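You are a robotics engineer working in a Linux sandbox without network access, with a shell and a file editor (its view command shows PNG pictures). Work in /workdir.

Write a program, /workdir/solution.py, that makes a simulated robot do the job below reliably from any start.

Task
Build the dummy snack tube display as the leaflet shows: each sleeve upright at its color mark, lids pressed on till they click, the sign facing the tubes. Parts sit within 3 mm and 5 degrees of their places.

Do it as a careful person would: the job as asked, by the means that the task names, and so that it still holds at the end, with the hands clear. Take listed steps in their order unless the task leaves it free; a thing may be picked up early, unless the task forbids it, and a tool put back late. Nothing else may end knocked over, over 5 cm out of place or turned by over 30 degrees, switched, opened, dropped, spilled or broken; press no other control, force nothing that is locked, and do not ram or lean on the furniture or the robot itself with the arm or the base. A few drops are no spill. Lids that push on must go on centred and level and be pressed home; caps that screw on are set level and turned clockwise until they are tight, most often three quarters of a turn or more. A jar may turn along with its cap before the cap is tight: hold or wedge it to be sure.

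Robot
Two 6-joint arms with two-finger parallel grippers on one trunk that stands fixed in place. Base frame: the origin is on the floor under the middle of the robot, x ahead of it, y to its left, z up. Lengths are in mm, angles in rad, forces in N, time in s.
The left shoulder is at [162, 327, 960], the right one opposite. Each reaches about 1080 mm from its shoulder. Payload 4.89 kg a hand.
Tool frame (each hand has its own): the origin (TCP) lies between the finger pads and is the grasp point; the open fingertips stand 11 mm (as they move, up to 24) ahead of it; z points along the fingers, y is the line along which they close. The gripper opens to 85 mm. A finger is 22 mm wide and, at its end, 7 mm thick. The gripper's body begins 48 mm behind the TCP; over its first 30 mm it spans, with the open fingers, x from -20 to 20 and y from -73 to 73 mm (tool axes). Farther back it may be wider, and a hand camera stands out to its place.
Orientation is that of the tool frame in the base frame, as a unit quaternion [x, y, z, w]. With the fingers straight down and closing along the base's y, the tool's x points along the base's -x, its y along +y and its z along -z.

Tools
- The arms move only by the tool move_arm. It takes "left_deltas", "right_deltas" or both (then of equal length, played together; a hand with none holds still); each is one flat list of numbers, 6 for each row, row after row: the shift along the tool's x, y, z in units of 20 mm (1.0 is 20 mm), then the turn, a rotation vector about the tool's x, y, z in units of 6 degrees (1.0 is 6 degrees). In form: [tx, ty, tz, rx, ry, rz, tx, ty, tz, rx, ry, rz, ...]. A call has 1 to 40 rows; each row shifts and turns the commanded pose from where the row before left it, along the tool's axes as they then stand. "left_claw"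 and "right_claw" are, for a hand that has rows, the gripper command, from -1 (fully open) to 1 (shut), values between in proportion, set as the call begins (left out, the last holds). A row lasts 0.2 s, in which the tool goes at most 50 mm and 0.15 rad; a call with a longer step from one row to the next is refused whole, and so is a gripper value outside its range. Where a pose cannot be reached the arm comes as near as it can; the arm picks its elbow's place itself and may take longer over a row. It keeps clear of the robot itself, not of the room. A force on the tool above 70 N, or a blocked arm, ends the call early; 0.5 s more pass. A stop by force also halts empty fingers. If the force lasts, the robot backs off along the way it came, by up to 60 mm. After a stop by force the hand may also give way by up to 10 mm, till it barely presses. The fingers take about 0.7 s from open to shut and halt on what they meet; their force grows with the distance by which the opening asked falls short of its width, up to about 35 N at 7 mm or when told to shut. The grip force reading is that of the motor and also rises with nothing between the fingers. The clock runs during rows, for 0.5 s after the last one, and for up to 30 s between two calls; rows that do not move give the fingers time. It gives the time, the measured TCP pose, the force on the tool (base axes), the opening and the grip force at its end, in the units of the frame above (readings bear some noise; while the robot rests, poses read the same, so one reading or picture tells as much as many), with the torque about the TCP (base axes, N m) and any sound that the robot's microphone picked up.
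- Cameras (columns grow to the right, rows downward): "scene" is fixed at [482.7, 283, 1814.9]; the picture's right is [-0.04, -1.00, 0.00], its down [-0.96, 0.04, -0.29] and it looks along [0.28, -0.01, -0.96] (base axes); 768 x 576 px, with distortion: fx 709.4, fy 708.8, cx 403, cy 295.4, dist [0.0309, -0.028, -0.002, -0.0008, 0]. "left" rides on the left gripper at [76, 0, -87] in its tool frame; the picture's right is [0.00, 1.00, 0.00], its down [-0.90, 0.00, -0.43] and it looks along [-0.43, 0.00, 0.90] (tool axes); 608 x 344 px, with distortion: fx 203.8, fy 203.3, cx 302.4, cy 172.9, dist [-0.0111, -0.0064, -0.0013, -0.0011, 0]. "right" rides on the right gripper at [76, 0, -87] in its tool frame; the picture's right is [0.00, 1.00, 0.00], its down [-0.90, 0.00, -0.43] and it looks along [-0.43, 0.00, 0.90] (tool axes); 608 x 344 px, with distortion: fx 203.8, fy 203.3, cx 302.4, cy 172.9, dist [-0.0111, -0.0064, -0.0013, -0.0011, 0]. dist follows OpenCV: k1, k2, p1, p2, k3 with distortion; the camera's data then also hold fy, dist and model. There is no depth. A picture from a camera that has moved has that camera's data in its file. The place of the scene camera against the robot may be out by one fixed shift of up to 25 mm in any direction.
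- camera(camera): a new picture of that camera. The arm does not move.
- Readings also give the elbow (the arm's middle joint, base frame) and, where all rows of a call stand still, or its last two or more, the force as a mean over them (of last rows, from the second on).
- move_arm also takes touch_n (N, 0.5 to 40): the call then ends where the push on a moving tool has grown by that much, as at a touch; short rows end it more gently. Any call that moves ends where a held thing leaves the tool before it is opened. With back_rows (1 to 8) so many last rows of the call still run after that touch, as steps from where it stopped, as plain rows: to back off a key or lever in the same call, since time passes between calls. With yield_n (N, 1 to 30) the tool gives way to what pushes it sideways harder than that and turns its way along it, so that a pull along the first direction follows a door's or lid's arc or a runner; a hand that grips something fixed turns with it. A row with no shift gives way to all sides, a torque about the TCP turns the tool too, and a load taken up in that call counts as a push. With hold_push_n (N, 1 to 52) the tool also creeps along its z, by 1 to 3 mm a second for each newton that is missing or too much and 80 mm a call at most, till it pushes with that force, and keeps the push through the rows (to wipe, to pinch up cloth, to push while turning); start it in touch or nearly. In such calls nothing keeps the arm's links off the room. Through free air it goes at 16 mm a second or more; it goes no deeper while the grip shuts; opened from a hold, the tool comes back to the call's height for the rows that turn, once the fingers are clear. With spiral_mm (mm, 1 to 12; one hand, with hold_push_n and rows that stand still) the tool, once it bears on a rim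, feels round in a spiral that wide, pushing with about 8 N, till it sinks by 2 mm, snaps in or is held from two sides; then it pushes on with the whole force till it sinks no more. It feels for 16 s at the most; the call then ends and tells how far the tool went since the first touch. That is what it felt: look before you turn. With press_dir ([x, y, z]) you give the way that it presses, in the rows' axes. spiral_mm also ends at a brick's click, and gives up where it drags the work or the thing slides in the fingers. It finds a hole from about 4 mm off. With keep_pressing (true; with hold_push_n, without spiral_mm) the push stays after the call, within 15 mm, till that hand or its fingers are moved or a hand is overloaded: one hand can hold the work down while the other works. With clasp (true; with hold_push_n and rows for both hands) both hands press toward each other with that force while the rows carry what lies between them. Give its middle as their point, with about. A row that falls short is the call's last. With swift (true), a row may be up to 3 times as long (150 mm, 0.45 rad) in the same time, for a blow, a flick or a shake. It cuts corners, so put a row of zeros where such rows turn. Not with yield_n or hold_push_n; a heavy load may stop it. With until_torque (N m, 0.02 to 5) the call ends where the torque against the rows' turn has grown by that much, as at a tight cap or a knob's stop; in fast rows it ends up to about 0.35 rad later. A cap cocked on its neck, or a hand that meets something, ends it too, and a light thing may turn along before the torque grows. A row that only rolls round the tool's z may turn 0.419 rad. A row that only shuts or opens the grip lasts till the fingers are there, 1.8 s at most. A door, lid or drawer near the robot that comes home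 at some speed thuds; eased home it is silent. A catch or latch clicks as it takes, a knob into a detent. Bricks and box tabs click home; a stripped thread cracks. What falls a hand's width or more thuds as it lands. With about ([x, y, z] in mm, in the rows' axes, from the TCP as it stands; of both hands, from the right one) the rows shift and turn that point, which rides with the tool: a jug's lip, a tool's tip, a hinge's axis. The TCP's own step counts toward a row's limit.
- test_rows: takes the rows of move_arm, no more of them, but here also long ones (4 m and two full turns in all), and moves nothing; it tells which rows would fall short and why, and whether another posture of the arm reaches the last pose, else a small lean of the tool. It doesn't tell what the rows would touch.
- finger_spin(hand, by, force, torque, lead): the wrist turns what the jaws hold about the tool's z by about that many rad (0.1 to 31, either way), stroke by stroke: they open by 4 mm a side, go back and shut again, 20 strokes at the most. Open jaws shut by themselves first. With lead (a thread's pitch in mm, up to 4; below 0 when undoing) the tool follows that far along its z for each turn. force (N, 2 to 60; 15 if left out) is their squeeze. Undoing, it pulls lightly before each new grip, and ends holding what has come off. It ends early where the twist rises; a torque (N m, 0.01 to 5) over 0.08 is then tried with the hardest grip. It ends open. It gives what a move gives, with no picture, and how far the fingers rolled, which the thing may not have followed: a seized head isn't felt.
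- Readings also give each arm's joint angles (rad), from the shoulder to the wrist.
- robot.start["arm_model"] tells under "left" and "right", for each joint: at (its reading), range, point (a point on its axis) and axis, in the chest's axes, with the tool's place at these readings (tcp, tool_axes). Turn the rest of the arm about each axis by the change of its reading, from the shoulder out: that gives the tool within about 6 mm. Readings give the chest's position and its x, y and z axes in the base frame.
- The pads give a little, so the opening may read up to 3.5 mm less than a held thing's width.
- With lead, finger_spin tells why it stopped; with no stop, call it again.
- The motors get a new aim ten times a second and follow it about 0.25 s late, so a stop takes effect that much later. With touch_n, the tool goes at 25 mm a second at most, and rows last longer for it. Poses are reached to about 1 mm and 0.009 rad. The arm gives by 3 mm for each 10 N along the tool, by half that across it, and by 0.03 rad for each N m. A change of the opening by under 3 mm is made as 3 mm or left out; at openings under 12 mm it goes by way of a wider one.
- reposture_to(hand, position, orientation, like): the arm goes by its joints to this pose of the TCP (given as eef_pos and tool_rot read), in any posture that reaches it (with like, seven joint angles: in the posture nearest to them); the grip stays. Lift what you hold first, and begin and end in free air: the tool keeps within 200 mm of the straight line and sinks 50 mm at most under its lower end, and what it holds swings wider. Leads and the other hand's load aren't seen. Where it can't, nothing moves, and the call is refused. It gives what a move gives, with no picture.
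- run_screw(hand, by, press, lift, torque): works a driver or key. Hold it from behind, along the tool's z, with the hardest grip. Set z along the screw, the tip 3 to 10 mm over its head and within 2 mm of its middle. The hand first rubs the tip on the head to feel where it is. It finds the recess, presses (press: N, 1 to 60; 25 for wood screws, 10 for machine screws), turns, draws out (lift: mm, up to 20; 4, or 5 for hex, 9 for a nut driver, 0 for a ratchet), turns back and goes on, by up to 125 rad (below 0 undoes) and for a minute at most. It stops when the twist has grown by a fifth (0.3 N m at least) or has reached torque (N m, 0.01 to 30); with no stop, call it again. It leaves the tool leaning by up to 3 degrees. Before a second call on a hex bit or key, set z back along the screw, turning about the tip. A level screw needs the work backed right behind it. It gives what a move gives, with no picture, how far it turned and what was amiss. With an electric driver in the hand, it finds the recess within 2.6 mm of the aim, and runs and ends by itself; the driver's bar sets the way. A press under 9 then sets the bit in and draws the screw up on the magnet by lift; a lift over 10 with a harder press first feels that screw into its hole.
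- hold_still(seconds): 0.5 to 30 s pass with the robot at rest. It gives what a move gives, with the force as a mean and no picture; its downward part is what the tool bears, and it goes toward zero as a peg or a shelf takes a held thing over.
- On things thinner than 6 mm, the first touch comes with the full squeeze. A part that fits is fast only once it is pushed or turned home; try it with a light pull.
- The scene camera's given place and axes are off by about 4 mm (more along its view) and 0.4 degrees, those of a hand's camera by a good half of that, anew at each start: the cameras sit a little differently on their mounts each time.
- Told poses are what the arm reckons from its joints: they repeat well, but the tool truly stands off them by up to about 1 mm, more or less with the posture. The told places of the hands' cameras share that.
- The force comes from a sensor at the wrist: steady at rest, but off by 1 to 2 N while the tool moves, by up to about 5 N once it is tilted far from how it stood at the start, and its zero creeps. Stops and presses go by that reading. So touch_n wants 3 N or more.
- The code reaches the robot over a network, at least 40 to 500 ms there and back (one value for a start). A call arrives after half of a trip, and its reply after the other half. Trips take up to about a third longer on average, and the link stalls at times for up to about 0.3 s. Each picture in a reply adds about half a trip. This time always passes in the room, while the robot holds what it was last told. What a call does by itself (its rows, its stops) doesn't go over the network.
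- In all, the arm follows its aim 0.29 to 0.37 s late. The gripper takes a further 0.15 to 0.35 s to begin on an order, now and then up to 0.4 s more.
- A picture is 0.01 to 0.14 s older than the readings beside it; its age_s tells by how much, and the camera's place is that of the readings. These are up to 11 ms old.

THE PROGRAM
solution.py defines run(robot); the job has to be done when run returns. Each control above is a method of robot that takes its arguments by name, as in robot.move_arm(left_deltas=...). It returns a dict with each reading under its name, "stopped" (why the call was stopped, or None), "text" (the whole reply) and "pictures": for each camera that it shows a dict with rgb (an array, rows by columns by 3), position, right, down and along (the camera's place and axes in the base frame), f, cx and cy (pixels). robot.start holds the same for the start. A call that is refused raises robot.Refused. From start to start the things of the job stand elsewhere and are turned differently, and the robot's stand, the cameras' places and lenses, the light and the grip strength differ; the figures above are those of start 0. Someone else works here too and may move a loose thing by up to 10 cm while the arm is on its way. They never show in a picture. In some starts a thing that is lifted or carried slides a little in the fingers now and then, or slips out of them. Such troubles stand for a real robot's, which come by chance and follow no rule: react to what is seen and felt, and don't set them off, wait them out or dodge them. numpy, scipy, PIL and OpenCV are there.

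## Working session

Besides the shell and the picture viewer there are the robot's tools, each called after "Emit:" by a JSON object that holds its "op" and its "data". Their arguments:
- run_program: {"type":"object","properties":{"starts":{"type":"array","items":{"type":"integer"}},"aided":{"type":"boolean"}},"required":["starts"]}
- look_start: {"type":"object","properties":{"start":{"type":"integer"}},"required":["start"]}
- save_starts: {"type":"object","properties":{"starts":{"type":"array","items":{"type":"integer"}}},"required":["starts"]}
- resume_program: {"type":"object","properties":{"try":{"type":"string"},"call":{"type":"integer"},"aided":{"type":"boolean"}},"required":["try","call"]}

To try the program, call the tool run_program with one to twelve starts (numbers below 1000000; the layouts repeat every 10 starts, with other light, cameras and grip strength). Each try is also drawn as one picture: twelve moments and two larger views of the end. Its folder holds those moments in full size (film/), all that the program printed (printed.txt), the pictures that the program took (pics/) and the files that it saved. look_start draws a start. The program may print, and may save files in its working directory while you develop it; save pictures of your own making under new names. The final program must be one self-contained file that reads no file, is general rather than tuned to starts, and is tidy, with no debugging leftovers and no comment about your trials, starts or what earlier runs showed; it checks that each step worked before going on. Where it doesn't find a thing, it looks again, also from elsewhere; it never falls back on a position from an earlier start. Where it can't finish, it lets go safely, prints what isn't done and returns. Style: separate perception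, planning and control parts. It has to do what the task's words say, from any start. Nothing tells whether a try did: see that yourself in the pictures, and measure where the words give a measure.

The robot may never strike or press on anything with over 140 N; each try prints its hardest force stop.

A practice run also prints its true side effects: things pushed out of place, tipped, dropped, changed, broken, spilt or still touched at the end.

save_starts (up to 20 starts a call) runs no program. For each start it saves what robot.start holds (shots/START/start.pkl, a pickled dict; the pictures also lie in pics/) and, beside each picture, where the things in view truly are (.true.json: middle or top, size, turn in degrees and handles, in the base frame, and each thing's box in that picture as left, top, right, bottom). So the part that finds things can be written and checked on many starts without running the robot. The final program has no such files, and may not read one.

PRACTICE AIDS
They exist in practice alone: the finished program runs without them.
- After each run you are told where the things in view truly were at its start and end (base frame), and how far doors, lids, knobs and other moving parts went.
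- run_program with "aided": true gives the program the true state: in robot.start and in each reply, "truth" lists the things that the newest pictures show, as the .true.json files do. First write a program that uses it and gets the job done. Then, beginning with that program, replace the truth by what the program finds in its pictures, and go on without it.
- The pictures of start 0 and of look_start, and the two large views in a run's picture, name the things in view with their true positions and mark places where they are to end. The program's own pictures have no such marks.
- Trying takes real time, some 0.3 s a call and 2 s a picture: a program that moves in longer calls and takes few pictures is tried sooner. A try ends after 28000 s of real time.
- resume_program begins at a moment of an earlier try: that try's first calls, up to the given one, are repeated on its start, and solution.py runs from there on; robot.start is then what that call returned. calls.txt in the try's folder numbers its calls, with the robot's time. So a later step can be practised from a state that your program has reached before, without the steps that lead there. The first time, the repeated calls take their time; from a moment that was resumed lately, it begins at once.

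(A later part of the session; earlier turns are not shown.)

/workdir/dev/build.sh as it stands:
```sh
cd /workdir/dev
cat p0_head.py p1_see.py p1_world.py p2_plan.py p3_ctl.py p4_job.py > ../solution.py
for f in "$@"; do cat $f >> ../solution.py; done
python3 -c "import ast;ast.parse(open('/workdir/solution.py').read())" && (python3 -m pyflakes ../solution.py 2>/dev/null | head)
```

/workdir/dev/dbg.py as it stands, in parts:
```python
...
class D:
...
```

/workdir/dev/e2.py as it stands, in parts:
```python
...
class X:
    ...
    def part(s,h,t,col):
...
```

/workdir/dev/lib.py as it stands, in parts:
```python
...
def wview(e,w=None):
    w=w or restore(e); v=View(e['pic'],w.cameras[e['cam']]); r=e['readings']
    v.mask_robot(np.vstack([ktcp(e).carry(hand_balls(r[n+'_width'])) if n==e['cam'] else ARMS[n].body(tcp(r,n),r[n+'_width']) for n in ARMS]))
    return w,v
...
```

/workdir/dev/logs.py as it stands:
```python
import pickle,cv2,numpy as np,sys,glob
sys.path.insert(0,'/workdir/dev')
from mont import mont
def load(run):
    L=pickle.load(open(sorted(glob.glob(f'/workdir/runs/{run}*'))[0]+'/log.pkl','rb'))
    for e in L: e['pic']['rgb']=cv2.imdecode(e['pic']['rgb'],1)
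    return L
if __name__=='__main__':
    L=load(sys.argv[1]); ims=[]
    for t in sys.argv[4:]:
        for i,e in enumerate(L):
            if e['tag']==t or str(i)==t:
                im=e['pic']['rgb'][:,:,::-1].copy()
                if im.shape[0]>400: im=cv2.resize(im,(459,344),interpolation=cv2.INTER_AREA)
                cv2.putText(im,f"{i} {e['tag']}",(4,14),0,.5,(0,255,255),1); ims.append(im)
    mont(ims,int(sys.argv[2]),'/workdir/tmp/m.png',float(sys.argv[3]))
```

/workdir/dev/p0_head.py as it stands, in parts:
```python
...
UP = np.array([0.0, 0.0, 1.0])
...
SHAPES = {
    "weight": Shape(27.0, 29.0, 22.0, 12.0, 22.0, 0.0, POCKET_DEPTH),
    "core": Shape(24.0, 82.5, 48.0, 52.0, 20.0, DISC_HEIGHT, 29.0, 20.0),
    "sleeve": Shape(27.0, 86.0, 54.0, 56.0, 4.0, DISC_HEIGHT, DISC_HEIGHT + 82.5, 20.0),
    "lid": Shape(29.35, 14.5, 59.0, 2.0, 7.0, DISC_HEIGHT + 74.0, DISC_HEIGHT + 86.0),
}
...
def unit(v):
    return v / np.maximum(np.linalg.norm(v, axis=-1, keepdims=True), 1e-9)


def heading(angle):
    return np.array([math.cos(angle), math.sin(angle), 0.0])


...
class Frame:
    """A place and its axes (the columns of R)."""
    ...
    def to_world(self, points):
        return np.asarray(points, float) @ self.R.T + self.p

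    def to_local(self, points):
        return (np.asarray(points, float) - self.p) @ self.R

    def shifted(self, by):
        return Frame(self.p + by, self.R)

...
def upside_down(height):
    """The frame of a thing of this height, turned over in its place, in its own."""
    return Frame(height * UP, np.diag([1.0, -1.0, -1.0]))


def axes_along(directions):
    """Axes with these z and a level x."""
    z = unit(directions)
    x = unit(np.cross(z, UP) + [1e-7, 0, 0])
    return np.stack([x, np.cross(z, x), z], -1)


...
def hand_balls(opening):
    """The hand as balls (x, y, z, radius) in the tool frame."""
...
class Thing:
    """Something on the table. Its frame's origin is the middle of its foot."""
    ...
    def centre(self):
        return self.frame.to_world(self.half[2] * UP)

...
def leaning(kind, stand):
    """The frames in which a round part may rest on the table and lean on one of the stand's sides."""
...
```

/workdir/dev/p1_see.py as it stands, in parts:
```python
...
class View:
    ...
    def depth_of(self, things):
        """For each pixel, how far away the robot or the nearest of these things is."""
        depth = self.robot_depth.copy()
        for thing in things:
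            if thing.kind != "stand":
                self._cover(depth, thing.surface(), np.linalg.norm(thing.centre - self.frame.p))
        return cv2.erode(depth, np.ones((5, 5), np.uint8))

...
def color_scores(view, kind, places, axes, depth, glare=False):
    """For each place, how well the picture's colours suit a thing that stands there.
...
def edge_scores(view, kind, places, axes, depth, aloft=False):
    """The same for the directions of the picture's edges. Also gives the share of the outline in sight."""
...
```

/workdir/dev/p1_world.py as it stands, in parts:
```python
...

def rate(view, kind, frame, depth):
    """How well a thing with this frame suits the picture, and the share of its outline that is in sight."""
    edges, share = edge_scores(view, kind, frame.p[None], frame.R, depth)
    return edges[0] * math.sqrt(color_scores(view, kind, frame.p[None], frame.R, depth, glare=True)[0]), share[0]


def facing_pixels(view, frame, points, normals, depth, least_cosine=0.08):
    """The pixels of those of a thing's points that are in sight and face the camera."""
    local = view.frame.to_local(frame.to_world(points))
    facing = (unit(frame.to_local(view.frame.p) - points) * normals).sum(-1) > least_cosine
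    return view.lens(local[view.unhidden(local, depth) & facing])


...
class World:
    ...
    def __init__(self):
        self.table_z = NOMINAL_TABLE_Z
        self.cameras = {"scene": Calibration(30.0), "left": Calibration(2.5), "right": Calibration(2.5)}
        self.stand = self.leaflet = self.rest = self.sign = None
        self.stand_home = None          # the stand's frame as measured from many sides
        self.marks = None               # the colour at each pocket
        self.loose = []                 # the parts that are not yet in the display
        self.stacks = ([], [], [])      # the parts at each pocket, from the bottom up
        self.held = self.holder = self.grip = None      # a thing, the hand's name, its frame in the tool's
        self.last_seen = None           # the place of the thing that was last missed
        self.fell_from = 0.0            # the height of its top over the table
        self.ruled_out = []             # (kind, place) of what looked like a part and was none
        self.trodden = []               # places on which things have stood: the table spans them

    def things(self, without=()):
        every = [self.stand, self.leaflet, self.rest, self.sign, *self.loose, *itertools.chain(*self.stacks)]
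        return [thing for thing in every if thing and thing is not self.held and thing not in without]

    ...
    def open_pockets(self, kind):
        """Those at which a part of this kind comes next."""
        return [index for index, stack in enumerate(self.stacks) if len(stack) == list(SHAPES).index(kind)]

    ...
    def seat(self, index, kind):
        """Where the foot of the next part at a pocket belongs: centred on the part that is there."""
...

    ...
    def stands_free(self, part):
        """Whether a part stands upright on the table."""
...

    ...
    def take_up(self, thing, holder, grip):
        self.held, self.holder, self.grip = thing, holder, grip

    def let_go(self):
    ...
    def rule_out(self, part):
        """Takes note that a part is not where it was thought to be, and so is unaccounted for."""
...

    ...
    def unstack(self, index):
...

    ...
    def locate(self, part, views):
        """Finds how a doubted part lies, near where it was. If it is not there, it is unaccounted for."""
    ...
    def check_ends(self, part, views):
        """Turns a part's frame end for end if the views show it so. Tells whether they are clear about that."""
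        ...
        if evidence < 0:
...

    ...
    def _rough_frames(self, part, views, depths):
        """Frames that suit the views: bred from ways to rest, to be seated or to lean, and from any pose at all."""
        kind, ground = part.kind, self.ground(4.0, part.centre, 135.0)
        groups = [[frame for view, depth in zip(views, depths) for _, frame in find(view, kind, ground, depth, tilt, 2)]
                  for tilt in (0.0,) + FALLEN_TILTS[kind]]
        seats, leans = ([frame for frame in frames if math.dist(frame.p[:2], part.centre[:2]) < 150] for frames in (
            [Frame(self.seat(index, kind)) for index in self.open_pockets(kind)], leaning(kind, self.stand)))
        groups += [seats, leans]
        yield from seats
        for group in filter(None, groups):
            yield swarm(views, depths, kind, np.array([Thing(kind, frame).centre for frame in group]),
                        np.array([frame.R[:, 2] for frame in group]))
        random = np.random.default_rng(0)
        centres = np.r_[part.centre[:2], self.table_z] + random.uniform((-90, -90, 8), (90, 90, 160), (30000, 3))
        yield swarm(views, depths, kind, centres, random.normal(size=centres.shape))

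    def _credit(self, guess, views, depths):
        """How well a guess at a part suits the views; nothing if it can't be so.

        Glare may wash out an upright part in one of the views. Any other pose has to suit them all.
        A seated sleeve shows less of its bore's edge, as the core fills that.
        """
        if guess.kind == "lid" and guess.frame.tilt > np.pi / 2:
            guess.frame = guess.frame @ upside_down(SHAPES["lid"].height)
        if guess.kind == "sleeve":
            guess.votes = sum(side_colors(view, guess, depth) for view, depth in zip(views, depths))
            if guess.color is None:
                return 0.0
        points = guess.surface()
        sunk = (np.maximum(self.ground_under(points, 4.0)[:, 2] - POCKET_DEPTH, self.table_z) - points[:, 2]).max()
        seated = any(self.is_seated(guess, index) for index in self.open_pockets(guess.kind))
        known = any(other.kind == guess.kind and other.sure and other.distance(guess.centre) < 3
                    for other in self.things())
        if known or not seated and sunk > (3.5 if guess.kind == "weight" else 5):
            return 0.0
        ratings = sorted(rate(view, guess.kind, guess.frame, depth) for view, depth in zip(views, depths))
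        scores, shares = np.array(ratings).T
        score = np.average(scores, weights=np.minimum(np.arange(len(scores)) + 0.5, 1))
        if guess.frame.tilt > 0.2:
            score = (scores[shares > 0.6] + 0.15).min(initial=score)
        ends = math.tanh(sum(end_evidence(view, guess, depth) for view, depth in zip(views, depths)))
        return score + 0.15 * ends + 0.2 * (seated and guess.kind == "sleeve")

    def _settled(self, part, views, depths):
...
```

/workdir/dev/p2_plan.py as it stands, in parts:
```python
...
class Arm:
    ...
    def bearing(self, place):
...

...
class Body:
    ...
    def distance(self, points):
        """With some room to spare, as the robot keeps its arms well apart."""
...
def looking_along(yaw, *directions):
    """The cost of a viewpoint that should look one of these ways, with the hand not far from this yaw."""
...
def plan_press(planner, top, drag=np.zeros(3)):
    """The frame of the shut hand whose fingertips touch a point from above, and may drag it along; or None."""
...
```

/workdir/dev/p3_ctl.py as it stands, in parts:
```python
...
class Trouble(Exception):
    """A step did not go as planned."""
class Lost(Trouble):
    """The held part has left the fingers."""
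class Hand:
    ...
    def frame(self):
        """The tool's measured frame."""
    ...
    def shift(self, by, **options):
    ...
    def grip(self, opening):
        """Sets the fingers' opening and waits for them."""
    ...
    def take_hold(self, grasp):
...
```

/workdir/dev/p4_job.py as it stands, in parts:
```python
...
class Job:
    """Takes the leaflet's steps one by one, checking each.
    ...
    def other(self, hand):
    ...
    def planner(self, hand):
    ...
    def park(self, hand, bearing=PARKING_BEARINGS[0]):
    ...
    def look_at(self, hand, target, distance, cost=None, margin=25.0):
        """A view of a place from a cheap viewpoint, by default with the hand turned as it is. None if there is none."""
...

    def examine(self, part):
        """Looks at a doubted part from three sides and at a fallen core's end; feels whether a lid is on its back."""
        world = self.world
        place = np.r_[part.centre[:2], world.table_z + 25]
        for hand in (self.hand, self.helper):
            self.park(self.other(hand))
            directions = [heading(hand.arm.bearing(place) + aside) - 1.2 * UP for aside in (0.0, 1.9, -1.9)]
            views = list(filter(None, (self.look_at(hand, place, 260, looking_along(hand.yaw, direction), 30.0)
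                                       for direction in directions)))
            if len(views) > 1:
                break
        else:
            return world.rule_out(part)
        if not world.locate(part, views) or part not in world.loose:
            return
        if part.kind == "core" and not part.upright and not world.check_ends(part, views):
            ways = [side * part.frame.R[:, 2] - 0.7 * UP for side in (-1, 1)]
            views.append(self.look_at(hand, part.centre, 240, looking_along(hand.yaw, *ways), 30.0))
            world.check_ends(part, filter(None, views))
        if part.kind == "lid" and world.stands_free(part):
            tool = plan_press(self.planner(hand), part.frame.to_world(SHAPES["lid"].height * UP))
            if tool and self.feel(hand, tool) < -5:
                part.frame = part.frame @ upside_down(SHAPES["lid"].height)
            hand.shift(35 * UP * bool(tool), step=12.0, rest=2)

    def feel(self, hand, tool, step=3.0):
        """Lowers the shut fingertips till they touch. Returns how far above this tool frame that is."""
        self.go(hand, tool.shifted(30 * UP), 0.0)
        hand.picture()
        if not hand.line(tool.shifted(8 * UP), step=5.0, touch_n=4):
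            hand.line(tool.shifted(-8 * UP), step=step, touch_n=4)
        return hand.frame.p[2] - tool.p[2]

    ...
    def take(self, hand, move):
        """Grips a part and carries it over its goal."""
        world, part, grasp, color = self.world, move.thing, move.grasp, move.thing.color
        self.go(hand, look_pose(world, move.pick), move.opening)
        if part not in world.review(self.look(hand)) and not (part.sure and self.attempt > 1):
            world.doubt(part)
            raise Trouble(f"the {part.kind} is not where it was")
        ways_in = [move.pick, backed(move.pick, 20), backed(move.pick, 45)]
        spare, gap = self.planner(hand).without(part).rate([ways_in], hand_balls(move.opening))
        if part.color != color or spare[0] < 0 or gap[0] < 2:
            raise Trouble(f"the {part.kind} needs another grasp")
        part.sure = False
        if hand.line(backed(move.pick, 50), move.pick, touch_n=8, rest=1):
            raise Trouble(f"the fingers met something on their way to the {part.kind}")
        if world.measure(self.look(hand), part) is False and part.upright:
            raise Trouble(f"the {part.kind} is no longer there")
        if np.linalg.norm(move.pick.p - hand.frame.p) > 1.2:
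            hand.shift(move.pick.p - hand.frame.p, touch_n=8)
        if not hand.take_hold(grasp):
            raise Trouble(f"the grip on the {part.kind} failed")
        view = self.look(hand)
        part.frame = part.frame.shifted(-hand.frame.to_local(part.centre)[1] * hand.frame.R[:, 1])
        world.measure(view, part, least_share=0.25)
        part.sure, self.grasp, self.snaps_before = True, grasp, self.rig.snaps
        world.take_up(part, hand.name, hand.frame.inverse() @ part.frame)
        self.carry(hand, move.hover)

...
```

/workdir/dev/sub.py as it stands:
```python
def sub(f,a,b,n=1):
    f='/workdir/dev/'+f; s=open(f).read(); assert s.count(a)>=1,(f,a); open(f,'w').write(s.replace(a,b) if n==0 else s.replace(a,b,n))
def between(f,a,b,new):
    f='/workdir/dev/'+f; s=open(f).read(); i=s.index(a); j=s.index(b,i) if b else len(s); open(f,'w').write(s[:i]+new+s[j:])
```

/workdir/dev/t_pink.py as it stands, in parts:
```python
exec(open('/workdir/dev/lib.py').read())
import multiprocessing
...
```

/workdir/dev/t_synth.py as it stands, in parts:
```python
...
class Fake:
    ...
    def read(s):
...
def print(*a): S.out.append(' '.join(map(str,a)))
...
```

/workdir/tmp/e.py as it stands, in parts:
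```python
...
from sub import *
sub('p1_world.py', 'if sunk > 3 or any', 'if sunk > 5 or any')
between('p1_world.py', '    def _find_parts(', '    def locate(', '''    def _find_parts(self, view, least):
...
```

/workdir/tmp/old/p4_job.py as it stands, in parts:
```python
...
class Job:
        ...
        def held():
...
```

```bash
cd /workdir/dev; cat > /tmp/t2.py <<'E'
exec(open('/workdir/dev/lib.py').read())
L=load('059_start283')
import re
tr=open('/workdir/runs/059_start283/trace.txt').read().split('\n')
pics=[];
for l in tr:
    m=re.match(r' # (\d+)',l)
    if m: pics.append(int(m[1]))
    if ' locate ' in l and 'weight' in l: print(pics[-3:],l[:110])
kind='weight'; f=Frame(np.zeros(3),axes_along(np.array([-.01,-.63,.78]))); f=f.shifted(np.array([835.13,292.46,769.16])-Thing(kind,f).centre)
for i in range(28,149):
    if L[i]['cam']=='scene': continue
    w,v=wview(L[i]); d=v.depth_of([t for t in w.things() if t.sure])
    if np.linalg.norm(v.frame.p-f.p)>420: continue
    e0,s=edge_scores(v,kind,f.p[None],f.R,d); e1,_=edge_scores(v,kind,f.p[None],f.R,d,True)
    if s[0]>.6: print(i,'off axis %.0f dist %.0f'%(np.degrees(np.arccos(unit(v.frame.p-f.p)@f.R[:,2])),np.linalg.norm(v.frame.p-f.p)),e0,e1,color_scores(v,kind,f.p[None],f.R,d,glare=True))
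E
python3 /tmp/t2.py; sed -n 525,560p p2_plan.py
```

```text
[22, 23, 24]    locate True n3 weight  [897.5 205.  755.7] tilt 0 err[-0.5 -2.   1.7] tilt 0 (15s)
[32, 33, 34]    locate False n3 weight  [835.8 340.7 792.9] tilt 0 err[ 0.8 46.7 24.9] tilt 39 (18s)
[36, 37, 38]    locate False n3 weight  [833.1 529.1 781.9] tilt 130 err[-3.9 83.1  9.9] tilt 0 (15s)
[40, 41, 42]    locate False n3 weight  [837.4 292.3 755.7] tilt 0 err[  2.4  -1.7 -12.3] tilt 39 (18s)
[45, 46, 47]    locate False n3 weight  [1059.5  407.   758.9] tilt 130 err[222.5 -39.  -13.1] tilt 0 (8s)
[50, 51, 52]    locate False n3 weight  [ 706.9 -283.4  758.9] tilt 130 err[ -49.1 -456.4    4.9] tilt 0 (11s)
[55, 56, 57]    locate True n3 weight  [ 815.7 -307.   787.6] tilt 83 err[  59.7 -480.    33.6] tilt 0 (10s)
[59, 60, 61]    locate False n3 weight  [ 815.7 -307.   787.6] tilt 83 err[  59.7 -480.    33.6] tilt 0 (10s)
[66, 67, 68]    locate False n3 weight  [ 995.2 -288.4  758.9] tilt 130 err[ 239.2 -461.4    4.9] tilt 0 (12s)
[71, 72, 73]    locate False n3 weight  [ 701.2 -284.4  758.9] tilt 130 err[ -54.8 -457.4    4.9] tilt 0 (12s)
[76, 77, 78]    locate True n3 weight  [ 789.  -357.3  872.8] tilt 27 err[  33.  -530.3  118.8] tilt 0 (9s)
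[80, 81, 82]    locate False n3 weight  [ 789.  -357.3  872.8] tilt 27 err[  33.  -530.3  118.8] tilt 0 (12s)
[84, 85, 86]    locate False n3 weight  [833.1 529.  781.9] tilt 130 err[-3.9 83.   9.9] tilt 0 (17s)
[92, 93, 94]    locate False n3 weight  [ 707.1 -284.4  758.9] tilt 130 err[ -48.9 -457.4    4.9] tilt 0 (16s)
[97, 98, 99]    locate True n3 weight  [ 956.4 -374.8  896.3] tilt 77 err[ 200.4 -547.8  142.3] tilt 0 (15s)
[102, 103, 104]    locate True n3 weight  [1053.1 -445.5  785.7] tilt 81 err[ 297.1 -618.5   31.7] tilt 0 (18s)
[106, 107, 108]    locate False n3 weight  [1053.1 -445.5  785.7] tilt 81 err[ 297.1 -618.5   31.7] tilt 0 (25s)
[110, 111, 112]    locate False n3 weight  [833.  529.1 781.9] tilt 130 err[-4.  83.1  9.9] tilt 0 (17s)
[118, 119, 120]    locate False n3 weight  [1007.9 -284.4  758.9] tilt 130 err[ 251.9 -457.4    4.9] tilt 0 (13s)
[123, 124, 125]    locate False n3 weight  [ 941.4 -289.9  758.9] tilt 130 err[ 185.4 -462.9    4.9] tilt 0 (12s)
[129, 130, 131]    locate False n3 weight  [1035.2  458.7  758.9] tilt 130 err[198.2  12.7 -13.1] tilt 0 (11s)
[134, 135, 136]    locate False n3 weight  [1031.2  509.9  758.9] tilt 130 err[194.2  63.9 -13.1] tilt 0 (10s)
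[138, 139, 140]    locate True n3 weight  [909.9 389.2 781.5] tilt 72 err[ 72.9 -56.8   9.5] tilt 0 (14s)
[146, 147, 148]    locate True n3 weight  [835.1 357.5 773.7] tilt 0 err[ 0.1 63.5  5.7] tilt 39 (22s)
28 off axis 70 dist 312 [0.34] [0.3] [0.83]
32 off axis 63 dist 271 [0.34] [0.32] [0.67]
33 off axis 12 dist 242 [0.83] [0.81] [1.]
34 off axis 79 dist 285 [0.29] [0.36] [0.33]
36 off axis 83 dist 332 [0.48] [0.51] [0.83]
39 off axis 51 dist 284 [0.36] [0.35] [1.]
40 off axis 54 dist 261 [0.49] [0.5] [1.]
41 off axis 6 dist 269 [0.79] [0.8] [1.]
42 off axis 71 dist 260 [0.33] [0.33] [0.17]
43 off axis 35 dist 275 [0.51] [0.49] [1.]
44 off axis 61 dist 292 [0.32] [0.32] [0.33]
47 off axis 76 dist 346 [0.36] [0.35] [0.67]
84 off axis 83 dist 332 [0.45] [0.47] [1.]
110 off axis 83 dist 330 [0.51] [0.52] [1.]
131 off axis 83 dist 375 [0.3] [0.38] [1.]
136 off axis 80 dist 378 [0.34] [0.38] [1.]
141 off axis 60 dist 241 [0.37] [0.32] [1.]
142 off axis 69 dist 312 [0.34] [0.3] [0.67]
143 off axis 77 dist 346 [0.3] [0.34] [0.67]
146 off axis 51 dist 227 [0.42] [0.4] [0.83]
147 off axis 37 dist 251 [0.65] [0.59] [1.]
148 off axis 75 dist 314 [0.31] [0.36] [0.17]
    for part, index in pairings(world, kind):
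        goals = [standing(*world.seat(index, kind), yaw) for yaw in YAWS]
        takings = ways_to_take(planner, part, seating_grasps(kind))
        move = plan_move(planner, part, takings, goals, shape.entry - shape.seat + shape.sag, world.stacks[index])
        if move:
            return index, move
    return None


def free_places(world, thing, arms, least_room=56.0):
    """Places on the table with room for a thing, well within some arms' reach, the nearest first."""
    places = world.work_area(25.0)
    room = np.min([other.distance(places + z * UP) for other in world.things([thing]) for z in (8, 80)], axis=0)
    far = np.max([np.linalg.norm((places - arm.mount)[:, :2], axis=1) for arm in arms], axis=0)
    costs = np.linalg.norm(places - thing.centre, axis=1) + 5 * np.maximum(120 - room, 0) + 3 * np.maximum(far - 760, 0)
    costs[(room < least_room) | (far > 920)] = np.inf
    chosen = []
    while len(chosen) < 5 and np.isfinite(costs.min()):
        chosen.append(places[costs.argmin()])
        costs[np.linalg.norm(places - chosen[-1], axis=1) < 80] = np.inf
    return chosen


def table_goals(world, part, arms):
    """Lists of frames in which to leave a part on the table for the first of the arms, the best first.

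    Where a flat part can't be set upright, it is left tilted so that it falls upright, if need be from just
    over the table. Failing that, a part is laid down elsewhere, a tall one with its top toward the arm.
    """
    places = free_places(world, part, arms)
    for (degrees, height), place in itertools.product(WAYS_TO_LEAVE[part.kind], places):
        if degrees >= 90 and math.dist(place[:2], part.centre[:2]) < 70:
            continue
        toward = arms[0].bearing(place) + np.pi / 2
        yaws = toward + (np.linspace(-0.6, 0.6, 5) if degrees == 90 else YAWS[::2] if degrees else YAWS)
        yield [resting(part.kind, place + height * UP, yaw, math.radians(degrees)) @ standing(0, 0, 0, spin)
```

```bash
cd /workdir/dev; python3 - <<'E'
from sub import *
sub('p1_world.py','''        seats, leans = ([frame for frame in frames if math.dist(frame.p[:2], part.centre[:2]) < 150] for frames in (
            [Frame(self.seat(index, kind)) for index in self.open_pockets(kind)], leaning(kind, self.stand)))
        groups += [seats, leans]
        yield from seats
''','''        seats = [Frame(self.seat(index, kind)) for index in self.open_pockets(kind)]
        leans = [frame for frame in leaning(kind, self.stand) if math.dist(frame.p[:2], part.centre[:2]) < 150]
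        groups += [seats] + [[frame for frame in leans if side * frame.R[2, 2] > 0] for side in (1, -1)]
        yield from seats * (kind == "sleeve")
''')
sub('p1_world.py','''        if known or not seated and sunk > (3.5 if guess.kind == "weight" else 5):
''','''        gaps = [other.distance(points).min() for other in self.things() if other.sure]
        afloat = min(points[:, 2].min() - self.table_z, *gaps) > 15
        if known or afloat or not seated and sunk > (3.5 if guess.kind == "weight" else 5):
''')
between('p4_job.py','    def examine(self, part):','    def feel(','''    def views_of_part(self, part):
        """The hand that gets views of a part from several sides, and those. After a miss, the sides are others.

        A weight's top mirrors the table unless it is seen steeply.
        """
        world, place = self.world, np.r_[part.centre[:2], self.world.table_z + 25]
        turned, slope = 0.7 * len(world.ruled_out), 2.2 if part.kind == "weight" and world.ruled_out else 1.2
        for hand in (self.hand, self.helper):
            self.park(self.other(hand))
            ways = [heading(hand.arm.bearing(place) + turned + aside) - slope * UP for aside in (0.0, 1.9, -1.9)]
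            views = list(filter(None, (self.look_at(hand, place, 260, looking_along(hand.yaw, way), 30.0)
                                       for way in ways)))
            if len(views) > 1:
                return hand, views
        return None, []

    def examine(self, part):
        """Finds how a doubted part lies.

        An empty pocket looks much like a seated weight, and a lid on its back like an upright one, so these are felt.
        """
        world, (hand, views) = self.world, self.views_of_part(part)
        if not views:
            return world.rule_out(part)
        if not world.locate(part, views):
            return
        if part.kind == "core" and not part.upright and not world.check_ends(part, views):
            ways = [side * part.frame.R[:, 2] - 0.7 * UP for side in (-1, 1)]
            views.append(self.look_at(hand, part.centre, 240, looking_along(hand.yaw, *ways), 30.0))
            world.check_ends(part, filter(None, views))
        if part.kind == "lid" and world.stands_free(part) and self.feels_hollow(hand, part):
            part.frame = part.frame @ upside_down(SHAPES["lid"].height)
        for index, stack in enumerate(world.stacks):
            if stack == [part] and self.feels_hollow(hand, part):
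                world.unstack(index)
                world.rule_out(part)

    def feels_hollow(self, hand, part):
        """Whether the fingertips meet nothing where the middle of a part's top should be."""
        tool = plan_press(self.planner(hand), part.frame.to_world(SHAPES[part.kind].height * UP))
        if tool is None:
            return False
        height = self.feel(hand, tool)
        hand.shift(35 * UP, step=12.0, rest=2)
        return height < -5

''')
E
grep -n "def plan_press" -A22 p2_plan.py; grep -n "def search_targets" -A26 p2_plan.py; cat dbg.py | head -120
```

```text
590:def plan_press(planner, top, drag=np.zeros(3)):
591-    """The frame of the shut hand whose fingertips touch a point from above, and may drag it along; or None."""
592-    best = (np.inf, None)
593-    for degrees in (0, -10, 10, -20, 20, -30, 30, -45, 45):
594-        lean = math.radians(degrees)
595-        tip = np.array([11.0 * np.sign(lean), 0.0, fingertip_reach(0.0)])
596-        tools = [tool_frame(np.zeros(3), yaw, lean) for yaw in YAWS]
597-        tools = [tool.shifted(top - tool.R @ tip) for tool in tools]
598-        costs = planner.costs([[tool.shifted(height * UP + share * drag) for height in (10, 40) for share in (0, 1)]
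599-                               for tool in tools], hand_balls(0.0), 4.0)
600-        rolls = planner.arm.solve(np.array([tool.p for tool in tools]), np.array([tool.R for tool in tools]))[1]
601-        costs += abs(degrees) + np.abs(rolls) + 0.3 * np.abs([tool.R[:, 1] @ drag for tool in tools])
602-        if costs.min() < best[0]:
603-            best = (costs.min(), tools[costs.argmin()])
604-    return best[1]
605-
606-
607-def plan_drag(planner, part):
608-    """The shut hand's frame on top of a part and a shift that rolls or slides the part into the open, or None."""
609-    points = part.frame.to_world(part_balls(part.kind)[:, :3])
610-    if np.ptp(part.surface()[:, 2]) > 70:       # it would topple
611-        return None
612-
347:def search_targets(world, scene):
348-    """Places for a hand's camera to look at, each with a turn of the hand.
349-
350-    First comes where a thing was last seen, then what is hidden in the scene's view, then the rest of the table.
351-    """
352-    middle = world.stand.frame.p
353-    last = [] if world.last_seen is None else [np.r_[world.last_seen[:2], world.table_z]]
354-    others = sorted(middle + grid((-110, 130), (-480, -240, 0, 240, 480), [0]),
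355-                    key=lambda place: math.dist(place, (last + [middle])[0]))
356-    return [*itertools.product(last + blind_spots(world, scene), (0.0, 1.2, -1.2)), *itertools.product(others, [0.0])]
357-
358-
359-# ---- moving things
360-
361-LIFT = 20.0
362-HOVER = 11.0        # over the height at which a thing meets its place
363-LEAN_COSTS = {0: 0, -12: 6, 12: 9, -20: 12, 20: 14, -28: 20, 28: 22, -35: 28, 35: 30, -42: 36, 42: 38}
364-WAYS_TO_LEAVE = {"core": [(0, 0), (20, 0), (90, 0)], "sleeve": [(0, 0), (20, 0), (90, 0)],    # tilt (degrees), height
365-                 "weight": [(0, 0), (30, 0), (45, 0), (60, 0), (130, 0)],
366-                 "lid": [(0, 0), (30, 0), (60, 0), (60, 12), (60, 24), (55, 36), (180, 0)]}
367-DRAG = 42.0
368-STEEP_LEAN_COSTS = {-50: 40, 50: 41, -58: 43, 58: 44, -65: 46, 65: 47, -72: 49, 72: 50, -80: 52, 80: 53}
369-
370-
371-@dataclass
372-class Grasp:
373-    """The tool's frame in that of a thing, the width that the fingers meet there and their squeeze."""


# ---------------------------------------------------------------- dev only
import pickle, time, builtins, sys, traceback
np.set_printoptions(precision=1, suppress=True, linewidth=220)
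_trace = open('trace.txt', 'w')
def print(*a, **k):
    builtins.print('!!', *a, file=_trace, flush=True); builtins.print(*a)
def dbg(*a):
    builtins.print(*a, file=_trace, flush=True)
class D:
    log = []; job = None; truth = []; t0 = time.process_time()
def _caller():
    names = [f.name for f in traceback.extract_stack()[:-2] if hasattr(Job, f.name) and f.name not in ('run', 'look', 'look_from_above', 'go', 'travel')]
    return '/'.join(names[-2:])
_call0 = Hand._call
def _call(h, rows, **options):
    out = _call0(h, rows, **options); r = h.rig.readings
    o = ' '.join(f"{k.split('_')[0] if 'claw' not in k else 'open'}={round((1 - v) * 42.5) if 'claw' in k else v}" for k, v in options.items() if k != 'press_dir')
    extra = [l for l in r['text'].split('\n') if not l.startswith(('left_', 'right_', 'chest', 'time_s', 'left joints', 'right joints', 'stopped'))]
    e = Rotation.from_matrix(h.frame.R @ h.aim.R.T).as_rotvec() * 1000
    dbg(f" . {r['time_s']} {_caller()} {h.name[0]} n{len(rows)} {o} p{h.frame.p} e{h.frame.p - h.aim.p} r{e.round(0).astype(int)} F{np.array(h._reading('contact_force'))} {('T%s' % (np.array(h._reading('torque'))*100).astype(int)) if 'sign' in _caller() else ''} w{h.opening}/{h.grip_force}", 'TOUCH' if 'as much as' in (out or '') else (out or '')[:150], extra or '')
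    return out
Hand._call = _call
def _picture(rig, camera):
    reply = rig.robot.camera(camera=camera); p = dict(reply['pictures'][camera]); D.truth = reply.get('truth') or []
    p['rgb'] = cv2.imencode('.jpg' if D.jpg else '.png', np.asarray(p['rgb']), [cv2.IMWRITE_JPEG_QUALITY, 97] if D.jpg else [cv2.IMWRITE_PNG_COMPRESSION, 1])[1]
    D.log.append(dict(tag=_caller(), cam=camera, pic=p, truth=D.truth, world=pickle.dumps(_plain(D.job.world)), readings={k: v for k, v in rig.readings.items() if k not in ('pictures', 'text', 'truth', 'arm_model')}))
    dbg(f" # {len(D.log) - 1} {camera} {_caller()} cpu {time.process_time() - D.t0:.0f}")
    for t in D.truth:
        key = t['name']; c = np.array(t['centre'], float)
        if key == 'display sign' and 'sign' in _caller() and (st := [s for s in D.truth if s['name'] == 'display stand']):
            q = standing(*st[0]['centre'], np.radians(st[0]['yaw'])).to_local(c) - [0, SLOT_Y, 85]
            if np.abs(q).max() < 50: dbg('   true sign in slot', q, 'tilt', t['tilt'])
        if t.get('tilt', 0) > 8 and key != 'leaflet': dbg('   TILTED', key, c, t['tilt'])
    return reply['pictures'][camera]
D.jpg = False
Rig.picture = _picture
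def _plain(o):
    if isinstance(o, (list, tuple)): return [_plain(v) for v in o]
    if isinstance(o, dict): return {k: _plain(v) for k, v in o.items()}
    if isinstance(o, (World, Thing, Frame, Calibration, Arm, Grasp)): return dict({k: _plain(v) for k, v in vars(o).items()}, _type=type(o).__name__, _id=id(o))
    return o
NAMES = {'weight': 'weight', 'core': 'core', 'sleeve': 'sleeve', 'lid': 'lid', 'sign': 'display sign', 'stand': 'stand', 'rest': 'rest'}
def terr(kind, centre):
    c = [t for t in D.truth if t['name'].endswith(NAMES.get(kind, '?'))]
    if not c: return ''
    t = min(c, key=lambda t: np.linalg.norm(np.array(t['centre']) - centre))
    return f"err{centre - np.array(t['centre'])} tilt {t.get('tilt')}"
def _wrap(cls, name, show):
    f = getattr(cls, name)
    def g(*a, **k):
        t = time.process_time(); out = f(*a, **k); s = show(out, *a, **k)
        if s: dbg(f"   {name} {s}" + (f" ({time.process_time() - t:.0f}s)" if time.process_time() - t > 2 else ''))
        return out
    setattr(cls, name, g)
def _things(w): return ' '.join(f"{t.kind[:2]}{(t.color or '')[:1]}({t.centre[0]:.0f},{t.centre[1]:.0f}{'' if t.upright else ',t%.0f' % np.degrees(t.frame.tilt)})" for t in w.things())
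_wrap(World, 'survey', lambda o, w, *a, **k: ('' if w.is_complete() else 'LACKING ') + (_things(w) if D.__dict__.get('last') != (n := len(w.things())) else '') + (setattr(D, 'last', len(w.things())) or ''))
_wrap(World, 'measure', lambda o, w, v, p, **k: (f"{p.kind} {p.centre} {o} e{p.error:.1f} {terr(p.kind, p.centre)}" if o is False or sys._getframe(2).f_code.co_name == 'take' else ''))
_wrap(World, 'measure_stand', lambda o, w, *a: f"{o} {w.stand.frame.p} {np.degrees(w.stand.frame.yaw):.2f} {terr('stand', w.stand.centre)}")
_wrap(World, 'locate_stand', lambda o, w, v: f"{o} n{len(v)} {w.stand.frame.p} {np.degrees(w.stand.frame.yaw):.2f} {terr('stand', w.stand.centre)}")
_wrap(World, 'calibrate_hand', lambda o, w, n, v: f"{o} n{len(v)} z{w.table_z:.1f} {w.cameras[n].correction.p}")
_wrap(World, 'read_marks', lambda o, *a: str(o))
def _mk_held(name):
    f = getattr(World, name)
    def _held(w, v, tool):
        g = w.grip; o = f(w, v, tool)
        dbg(f"   measure_held {o} " + ('same' if w.grip is g else f"SLID {w.grip.p - g.p} {np.degrees(angle_between(w.grip, g)):.1f}") + ' ' + terr(w.held.kind, w.held.centre))
        return o
    setattr(World, name, _held)
_mk_held('measure_held'); _mk_held('measure_held_sign')
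_wrap(World, 'measure_placed', lambda o, w, v, p, i: f"{o} {w.stand.frame.to_local(p.frame.p)} {terr(p.kind, p.centre)}")
_wrap(World, 'locate', lambda o, w, p, v: f"{o} n{len(v)} {p.kind} {p.color or ''} {p.centre} tilt {np.degrees(p.frame.tilt):.0f} {terr(p.kind, p.centre)}")
_wrap(World, 'register', lambda o, w, v, s: f"{o} {v.frame.p - v.told.p}")
_wrap(World, 'sign_lean', lambda o, w: f"{o:.1f} foot {w.slot().to_local(w.sign.frame.p)}")
_wrap(World, 'measure_sign', lambda o, w, v: f"{o} {w.sign.centre} yaw {np.degrees(w.sign.frame.yaw):.1f} tilt {np.degrees(w.sign.frame.tilt):.1f} {terr('sign', w.sign.centre)}")
_wrap(Job, 'lower_sign', lambda o, *a: f'{o:.1f}')
_take0 = Job.take
def _take(job, hand, move):
    dbg(f"== {hand.name} {move.thing.kind} {move.thing.color or ''} {move.thing.centre} yaw/lean {np.degrees(tool_pose(move.pick)[3:5])} to {move.hover.p} {np.degrees(tool_pose(move.hover)[3:5])} cost {move.cost:.0f}")
    return _take0(job, hand, move)
Job.take = _take
def _restore(o, memo):
    if isinstance(o, list): return [_restore(v, memo) for v in o]
    if isinstance(o, dict) and '_type' in o:
        if o['_id'] in memo: return memo[o['_id']]
        x = memo[o['_id']] = object.__new__(globals()[o['_type']])
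        for k, v in o.items():
            if k[0] != '_': object.__setattr__(x, k, _restore(v, memo))
        return x
    if isinstance(o, dict): return {k: _restore(v, memo) for k, v in o.items()}
    return o
D.calls = 0; D.steps = []
class Counting:
    def __init__(s, robot): s._r = robot; s.start = robot.start; s.Refused = robot.Refused
    def __getattr__(s, n):
        f = getattr(s._r, n)
        def g(**k):
            D.calls += 1
            return f(**k)
        return g
_next0 = Job.next_step
def _next(job):
    out = _next0(job)
    state = dict(world=job.world, job={k: v for k, v in vars(job).items() if k not in ('rig', 'world', 'hand', 'helper')}, main=job.hand.name, snaps=job.rig.snaps,
                 hands=[{k: v for k, v in vars(h).items() if k != 'rig'} for h in job.rig.hands], readings={k: v for k, v in job.rig.readings.items() if k not in ('pictures', 'truth')})
    D.steps.append((D.calls, out and out[0], pickle.dumps(_plain(state)))); dbg(f"--- step {len(D.steps) - 1} call {D.calls}: {out and out[0]}")
    return out
Job.next_step = _next
RESUME = None
def _job(robot):
    if not RESUME: return Job(robot)
    D.calls = RESUME[0]; s = _restore(pickle.loads(RESUME[2]), {})
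    job, rig = object.__new__(Job), object.__new__(Rig); rig.robot, rig.readings, rig.hands, rig.snaps = robot, s['readings'], [], s.get('snaps', s['job']['snaps_before'])
    for v in s['hands']:
        h = object.__new__(Hand); vars(h).update(v, rig=rig); rig.hands.append(h)
    _R = Rig; globals()['Rig'] = lambda r: rig; Job.__init__(job, robot); globals()['Rig'] = _R
    for k, v in vars(World()).items(): vars(s['world']).setdefault(k, v)
    vars(job).update(s['job'], world=s['world']); job.hand, job.helper = sorted(rig.hands, key=lambda h: h.name != s['main'])
    return job
```

```bash
cd /workdir/dev; python3 - <<'E'
from sub import *
sub('p1_world.py','''        self.trodden = [] ''','''        self.misses = []                # where the fingers have found no part since they last held one
        self.trodden = [] ''')
sub('p1_world.py','''        self.held, self.holder, self.grip = thing, holder, grip
''','''        self.held, self.holder, self.grip, self.misses = thing, holder, grip, []
''')
sub('p1_world.py','''        return score + 0.15 * ends + 0.2 * (seated and guess.kind == "sleeve")
''','''        missed = any(math.dist(place, guess.frame.p) < 8 for place in self.misses)
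        return score + 0.15 * ends + 0.2 * (seated and guess.kind == "sleeve") - 0.2 * missed
''')
sub('p4_job.py','''                world.unstack(index)
                world.rule_out(part)
''','''                world.misses.append(part.frame.p)
                world.unstack(index)
''')
sub('p4_job.py','''        if not hand.take_hold(grasp):
            raise Trouble(f"the grip on the {part.kind} failed")
''','''        if not hand.take_hold(grasp):
            world.misses.append(part.frame.p)
            raise Trouble(f"the grip on the {part.kind} failed")
''')
E
cat > x_edge.py <<'E'

_carry0 = Job.carry
def _carry(job, hand, hover):
    if not hasattr(D, 'rng'):
        D.rng = np.random.default_rng(3 + int(job.rig.robot.start['pictures']['scene']['f'] * 1000)); D.faults = 0
    w = job.world
    if w.held.kind != 'weight' or job.attempt or sys._getframe(2).f_code.co_name != 'add_part' or not w.held.upright:
        return _carry0(job, hand, hover)
    _carry0(job, hand, hover)
    q = w.stand.frame.to_local(w.held.frame.p); out = D.rng.uniform(-3, 12)
    if abs(q[0]) > 40 and D.rng.random() < 0.5: goal = [np.sign(q[0]) * (135 + out), D.rng.uniform(-40, 40), q[2]]
    else: goal = [q[0] + D.rng.uniform(-30, 30), D.rng.choice([-1, 1]) * (60 + out), q[2]]
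    by = w.stand.frame.to_world(goal) - w.held.frame.p
    if job.planner(hand).rate([[hand.aim.shifted(by)]], hand_balls(40.))[1][0] < 5: return
    hand.shift(by, rest=2); hand.grip(job.grasp.width + 6)
    raise Lost(f"FAULT weight at {np.round(goal)}")
Job.carry = _carry
_next1 = Job.next_step
def _next(job):
    out = _next1(job)
    return None if out and out[0] == 'adding a core' else out
Job.next_step = _next
E
sh build.sh dbg.py x_edge.py; python3 t_loc.py 059_start283 32 33 34;  python3 t_loc.py 059_start283 40 41 42; python3 t_loc.py 059_start283 55 56 57 | tail -9; sed -n 120,160p dbg.py
```

```text
[([837.0, 446.0, 772.0], 0), ([756.0, 173.0, 754.0], 0), ([835.0, 294.0, 768.0], 39)]
0.38 [838.16 428.31 783.71] [ 0.01 -0.04  1.  ] [0.1  0.77 0.12] [0. 0. 0.]
0.26 [840.13 330.56 783.27] [-0.02  0.74 -0.68] [0.11 0.4  0.25] [0. 0. 0.]
0.33 [834.41 297.51 755.66] [-0.09  0.18 -0.98] [0.18 0.87 0.24] [0. 0. 0.]
0.00 [832.94 356.71 767.75] [-0.06 -0.06  1.  ] [0.25 0.31 0.34] [0. 0. 0.]
0.32 [835.13 292.51 769.09] [-0.01 -0.63  0.77] [0.27 0.83 0.17] [0. 0. 0.]
0.36 [834.56 297.69 756.73] [-0.03  0.21 -0.98] [0.21 0.88 0.26] [0. 0. 0.]
0.00 [899.52 400.51 756.08] [0.99 0.02 0.12] [0.24 0.36 0.19] [0. 0. 0.]
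False 26.91706085205078
[([837.0, 446.0, 772.0], 0), ([756.0, 173.0, 754.0], 0), ([835.0, 294.0, 768.0], 39)]
0.00 [834.13 358.15 768.25] [-0.03  0.1   0.99] [0.28 0.34 0.48] [0. 0. 0.]
0.00 [835.45 305.06 753.38] [ 0.01  0.64 -0.76] [0.49 0.76 0.32] [0. 0. 0.]
0.00 [835.45 305.07 753.37] [ 0.01  0.64 -0.76] [0.49 0.77 0.28] [0. 0. 0.]
0.00 [834.1  357.98 767.54] [0.02 0.06 1.  ] [0.28 0.31 0.49] [0. 0. 0.]
0.27 [835.23 292.22 768.74] [-0.01 -0.63  0.78] [0.41 0.82 0.12] [0. 0. 0.]
0.00 [835.44 305.08 753.38] [ 0.01  0.64 -0.76] [0.49 0.76 0.33] [0. 0. 0.]
0.00 [834.87 357.35 750.39] [ 0.05 -0.03 -1.  ] [0.35 0.34 0.56] [0. 0. 0.]
False 24.300980806350708
[([837.0, 446.0, 772.0], 0), ([756.0, 173.0, 754.0], 0), ([835.0, 294.0, 768.0], 39)]
0.19 [ 777.58 -319.89  770.81] [0.06 0.62 0.78] [0.19 0.19 0.19] [0. 0. 0.]
0.00 [ 816.8  -325.65  797.55] [ 0.02  0.95 -0.32] [0.5  0.51 0.51] [0. 0. 0.]
0.00 [ 776.85 -327.94  752.64] [-0.08 -0.07 -0.99] [0.31 0.32 0.32] [0. 0. 0.]
0.00 [837.96 531.28 773.68] [0. 0. 1.] [0. 0. 0.] [0. 0. 0.]
0.00 [ 820.48 -310.02  761.12] [ 0.   -0.99  0.12] [0.67 0.6  0.6 ] [0. 0. 0.]
False 17.826923370361328
    return job
def run(robot):
    D.job = _job(Counting(robot))
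    try:
        D.job.run()
    except Exception:
        print(traceback.format_exc())
    finally:
        pickle.dump(D.log, open('log.pkl', 'wb')); pickle.dump(D.steps, open('steps.pkl', 'wb'))
        builtins.print(f"t={D.job.rig.readings['time_s']:.0f} cpu={time.process_time() - D.t0:.0f} pics={len(D.log)}")
```

```bash
cd /workdir/dev; python3 - <<'E'
from sub import *
between('p1_world.py','def rate(view, kind','def facing_pixels','''def rate(view, kind, frame, depth):
    """How well a thing with this frame suits the picture, and the share of its outline that is in sight.

    Seen at a slant, a weight's top mirrors the table, so its colour tells nothing.
    """
    edges, share = edge_scores(view, kind, frame.p[None], frame.R, depth)
    if kind == "weight" and 0 < unit(frame.to_local(view.frame.p))[2] < 0.55:
        return edges[0], share[0]
    return edges[0] * math.sqrt(color_scores(view, kind, frame.p[None], frame.R, depth, glare=True)[0]), share[0]


''')
sub('p4_job.py','''        """The hand that gets views of a part from several sides, and those. After a miss, the sides are others.

        A weight's top mirrors the table unless it is seen steeply.
        """
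''','''        """A hand and its views of a part from several sides; after a miss from others, and steeper ones of a weight."""
''')
E
sh build.sh dbg.py x_edge.py; python3 t_loc.py 059_start283 32 33 34;  python3 t_loc.py 059_start283 40 41 42
```

```text
[([837.0, 446.0, 772.0], 0), ([756.0, 173.0, 754.0], 0), ([835.0, 294.0, 768.0], 39)]
0.38 [838.16 428.31 783.71] [ 0.01 -0.04  1.  ] [0.1  0.77 0.12] [0. 0. 0.]
0.26 [840.13 330.56 783.27] [-0.02  0.74 -0.68] [0.11 0.4  0.25] [0. 0. 0.]
0.33 [834.41 297.51 755.66] [-0.09  0.18 -0.98] [0.18 0.87 0.24] [0. 0. 0.]
0.00 [832.94 356.71 767.75] [-0.06 -0.06  1.  ] [0.25 0.31 0.34] [0. 0. 0.]
0.44 [835.13 292.51 769.09] [-0.01 -0.63  0.77] [0.33 0.83 0.29] [0. 0. 0.]
0.36 [834.56 297.69 756.73] [-0.03  0.21 -0.98] [0.21 0.88 0.26] [0. 0. 0.]
0.00 [899.52 400.51 756.08] [0.99 0.02 0.12] [0.24 0.36 0.21] [0. 0. 0.]
True 24.762096166610718
[([837.0, 446.0, 772.0], 0), ([756.0, 173.0, 754.0], 0), ([835.0, 294.0, 768.0], 39)]
0.00 [834.13 358.15 768.25] [-0.03  0.1   0.99] [0.28 0.34 0.48] [0. 0. 0.]
0.00 [835.45 305.06 753.38] [ 0.01  0.64 -0.76] [0.49 0.76 0.32] [0. 0. 0.]
0.00 [835.45 305.07 753.37] [ 0.01  0.64 -0.76] [0.49 0.77 0.28] [0. 0. 0.]
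0.00 [834.1  357.98 767.54] [0.02 0.06 1.  ] [0.28 0.31 0.49] [0. 0. 0.]
0.45 [835.23 292.22 768.74] [-0.01 -0.63  0.78] [0.41 0.82 0.3 ] [0. 0. 0.]
0.00 [835.44 305.08 753.38] [ 0.01  0.64 -0.76] [0.49 0.76 0.33] [0. 0. 0.]
0.00 [834.87 357.35 750.39] [ 0.05 -0.03 -1.  ] [0.35 0.34 0.56] [0. 0. 0.]
True 19.053446531295776
```

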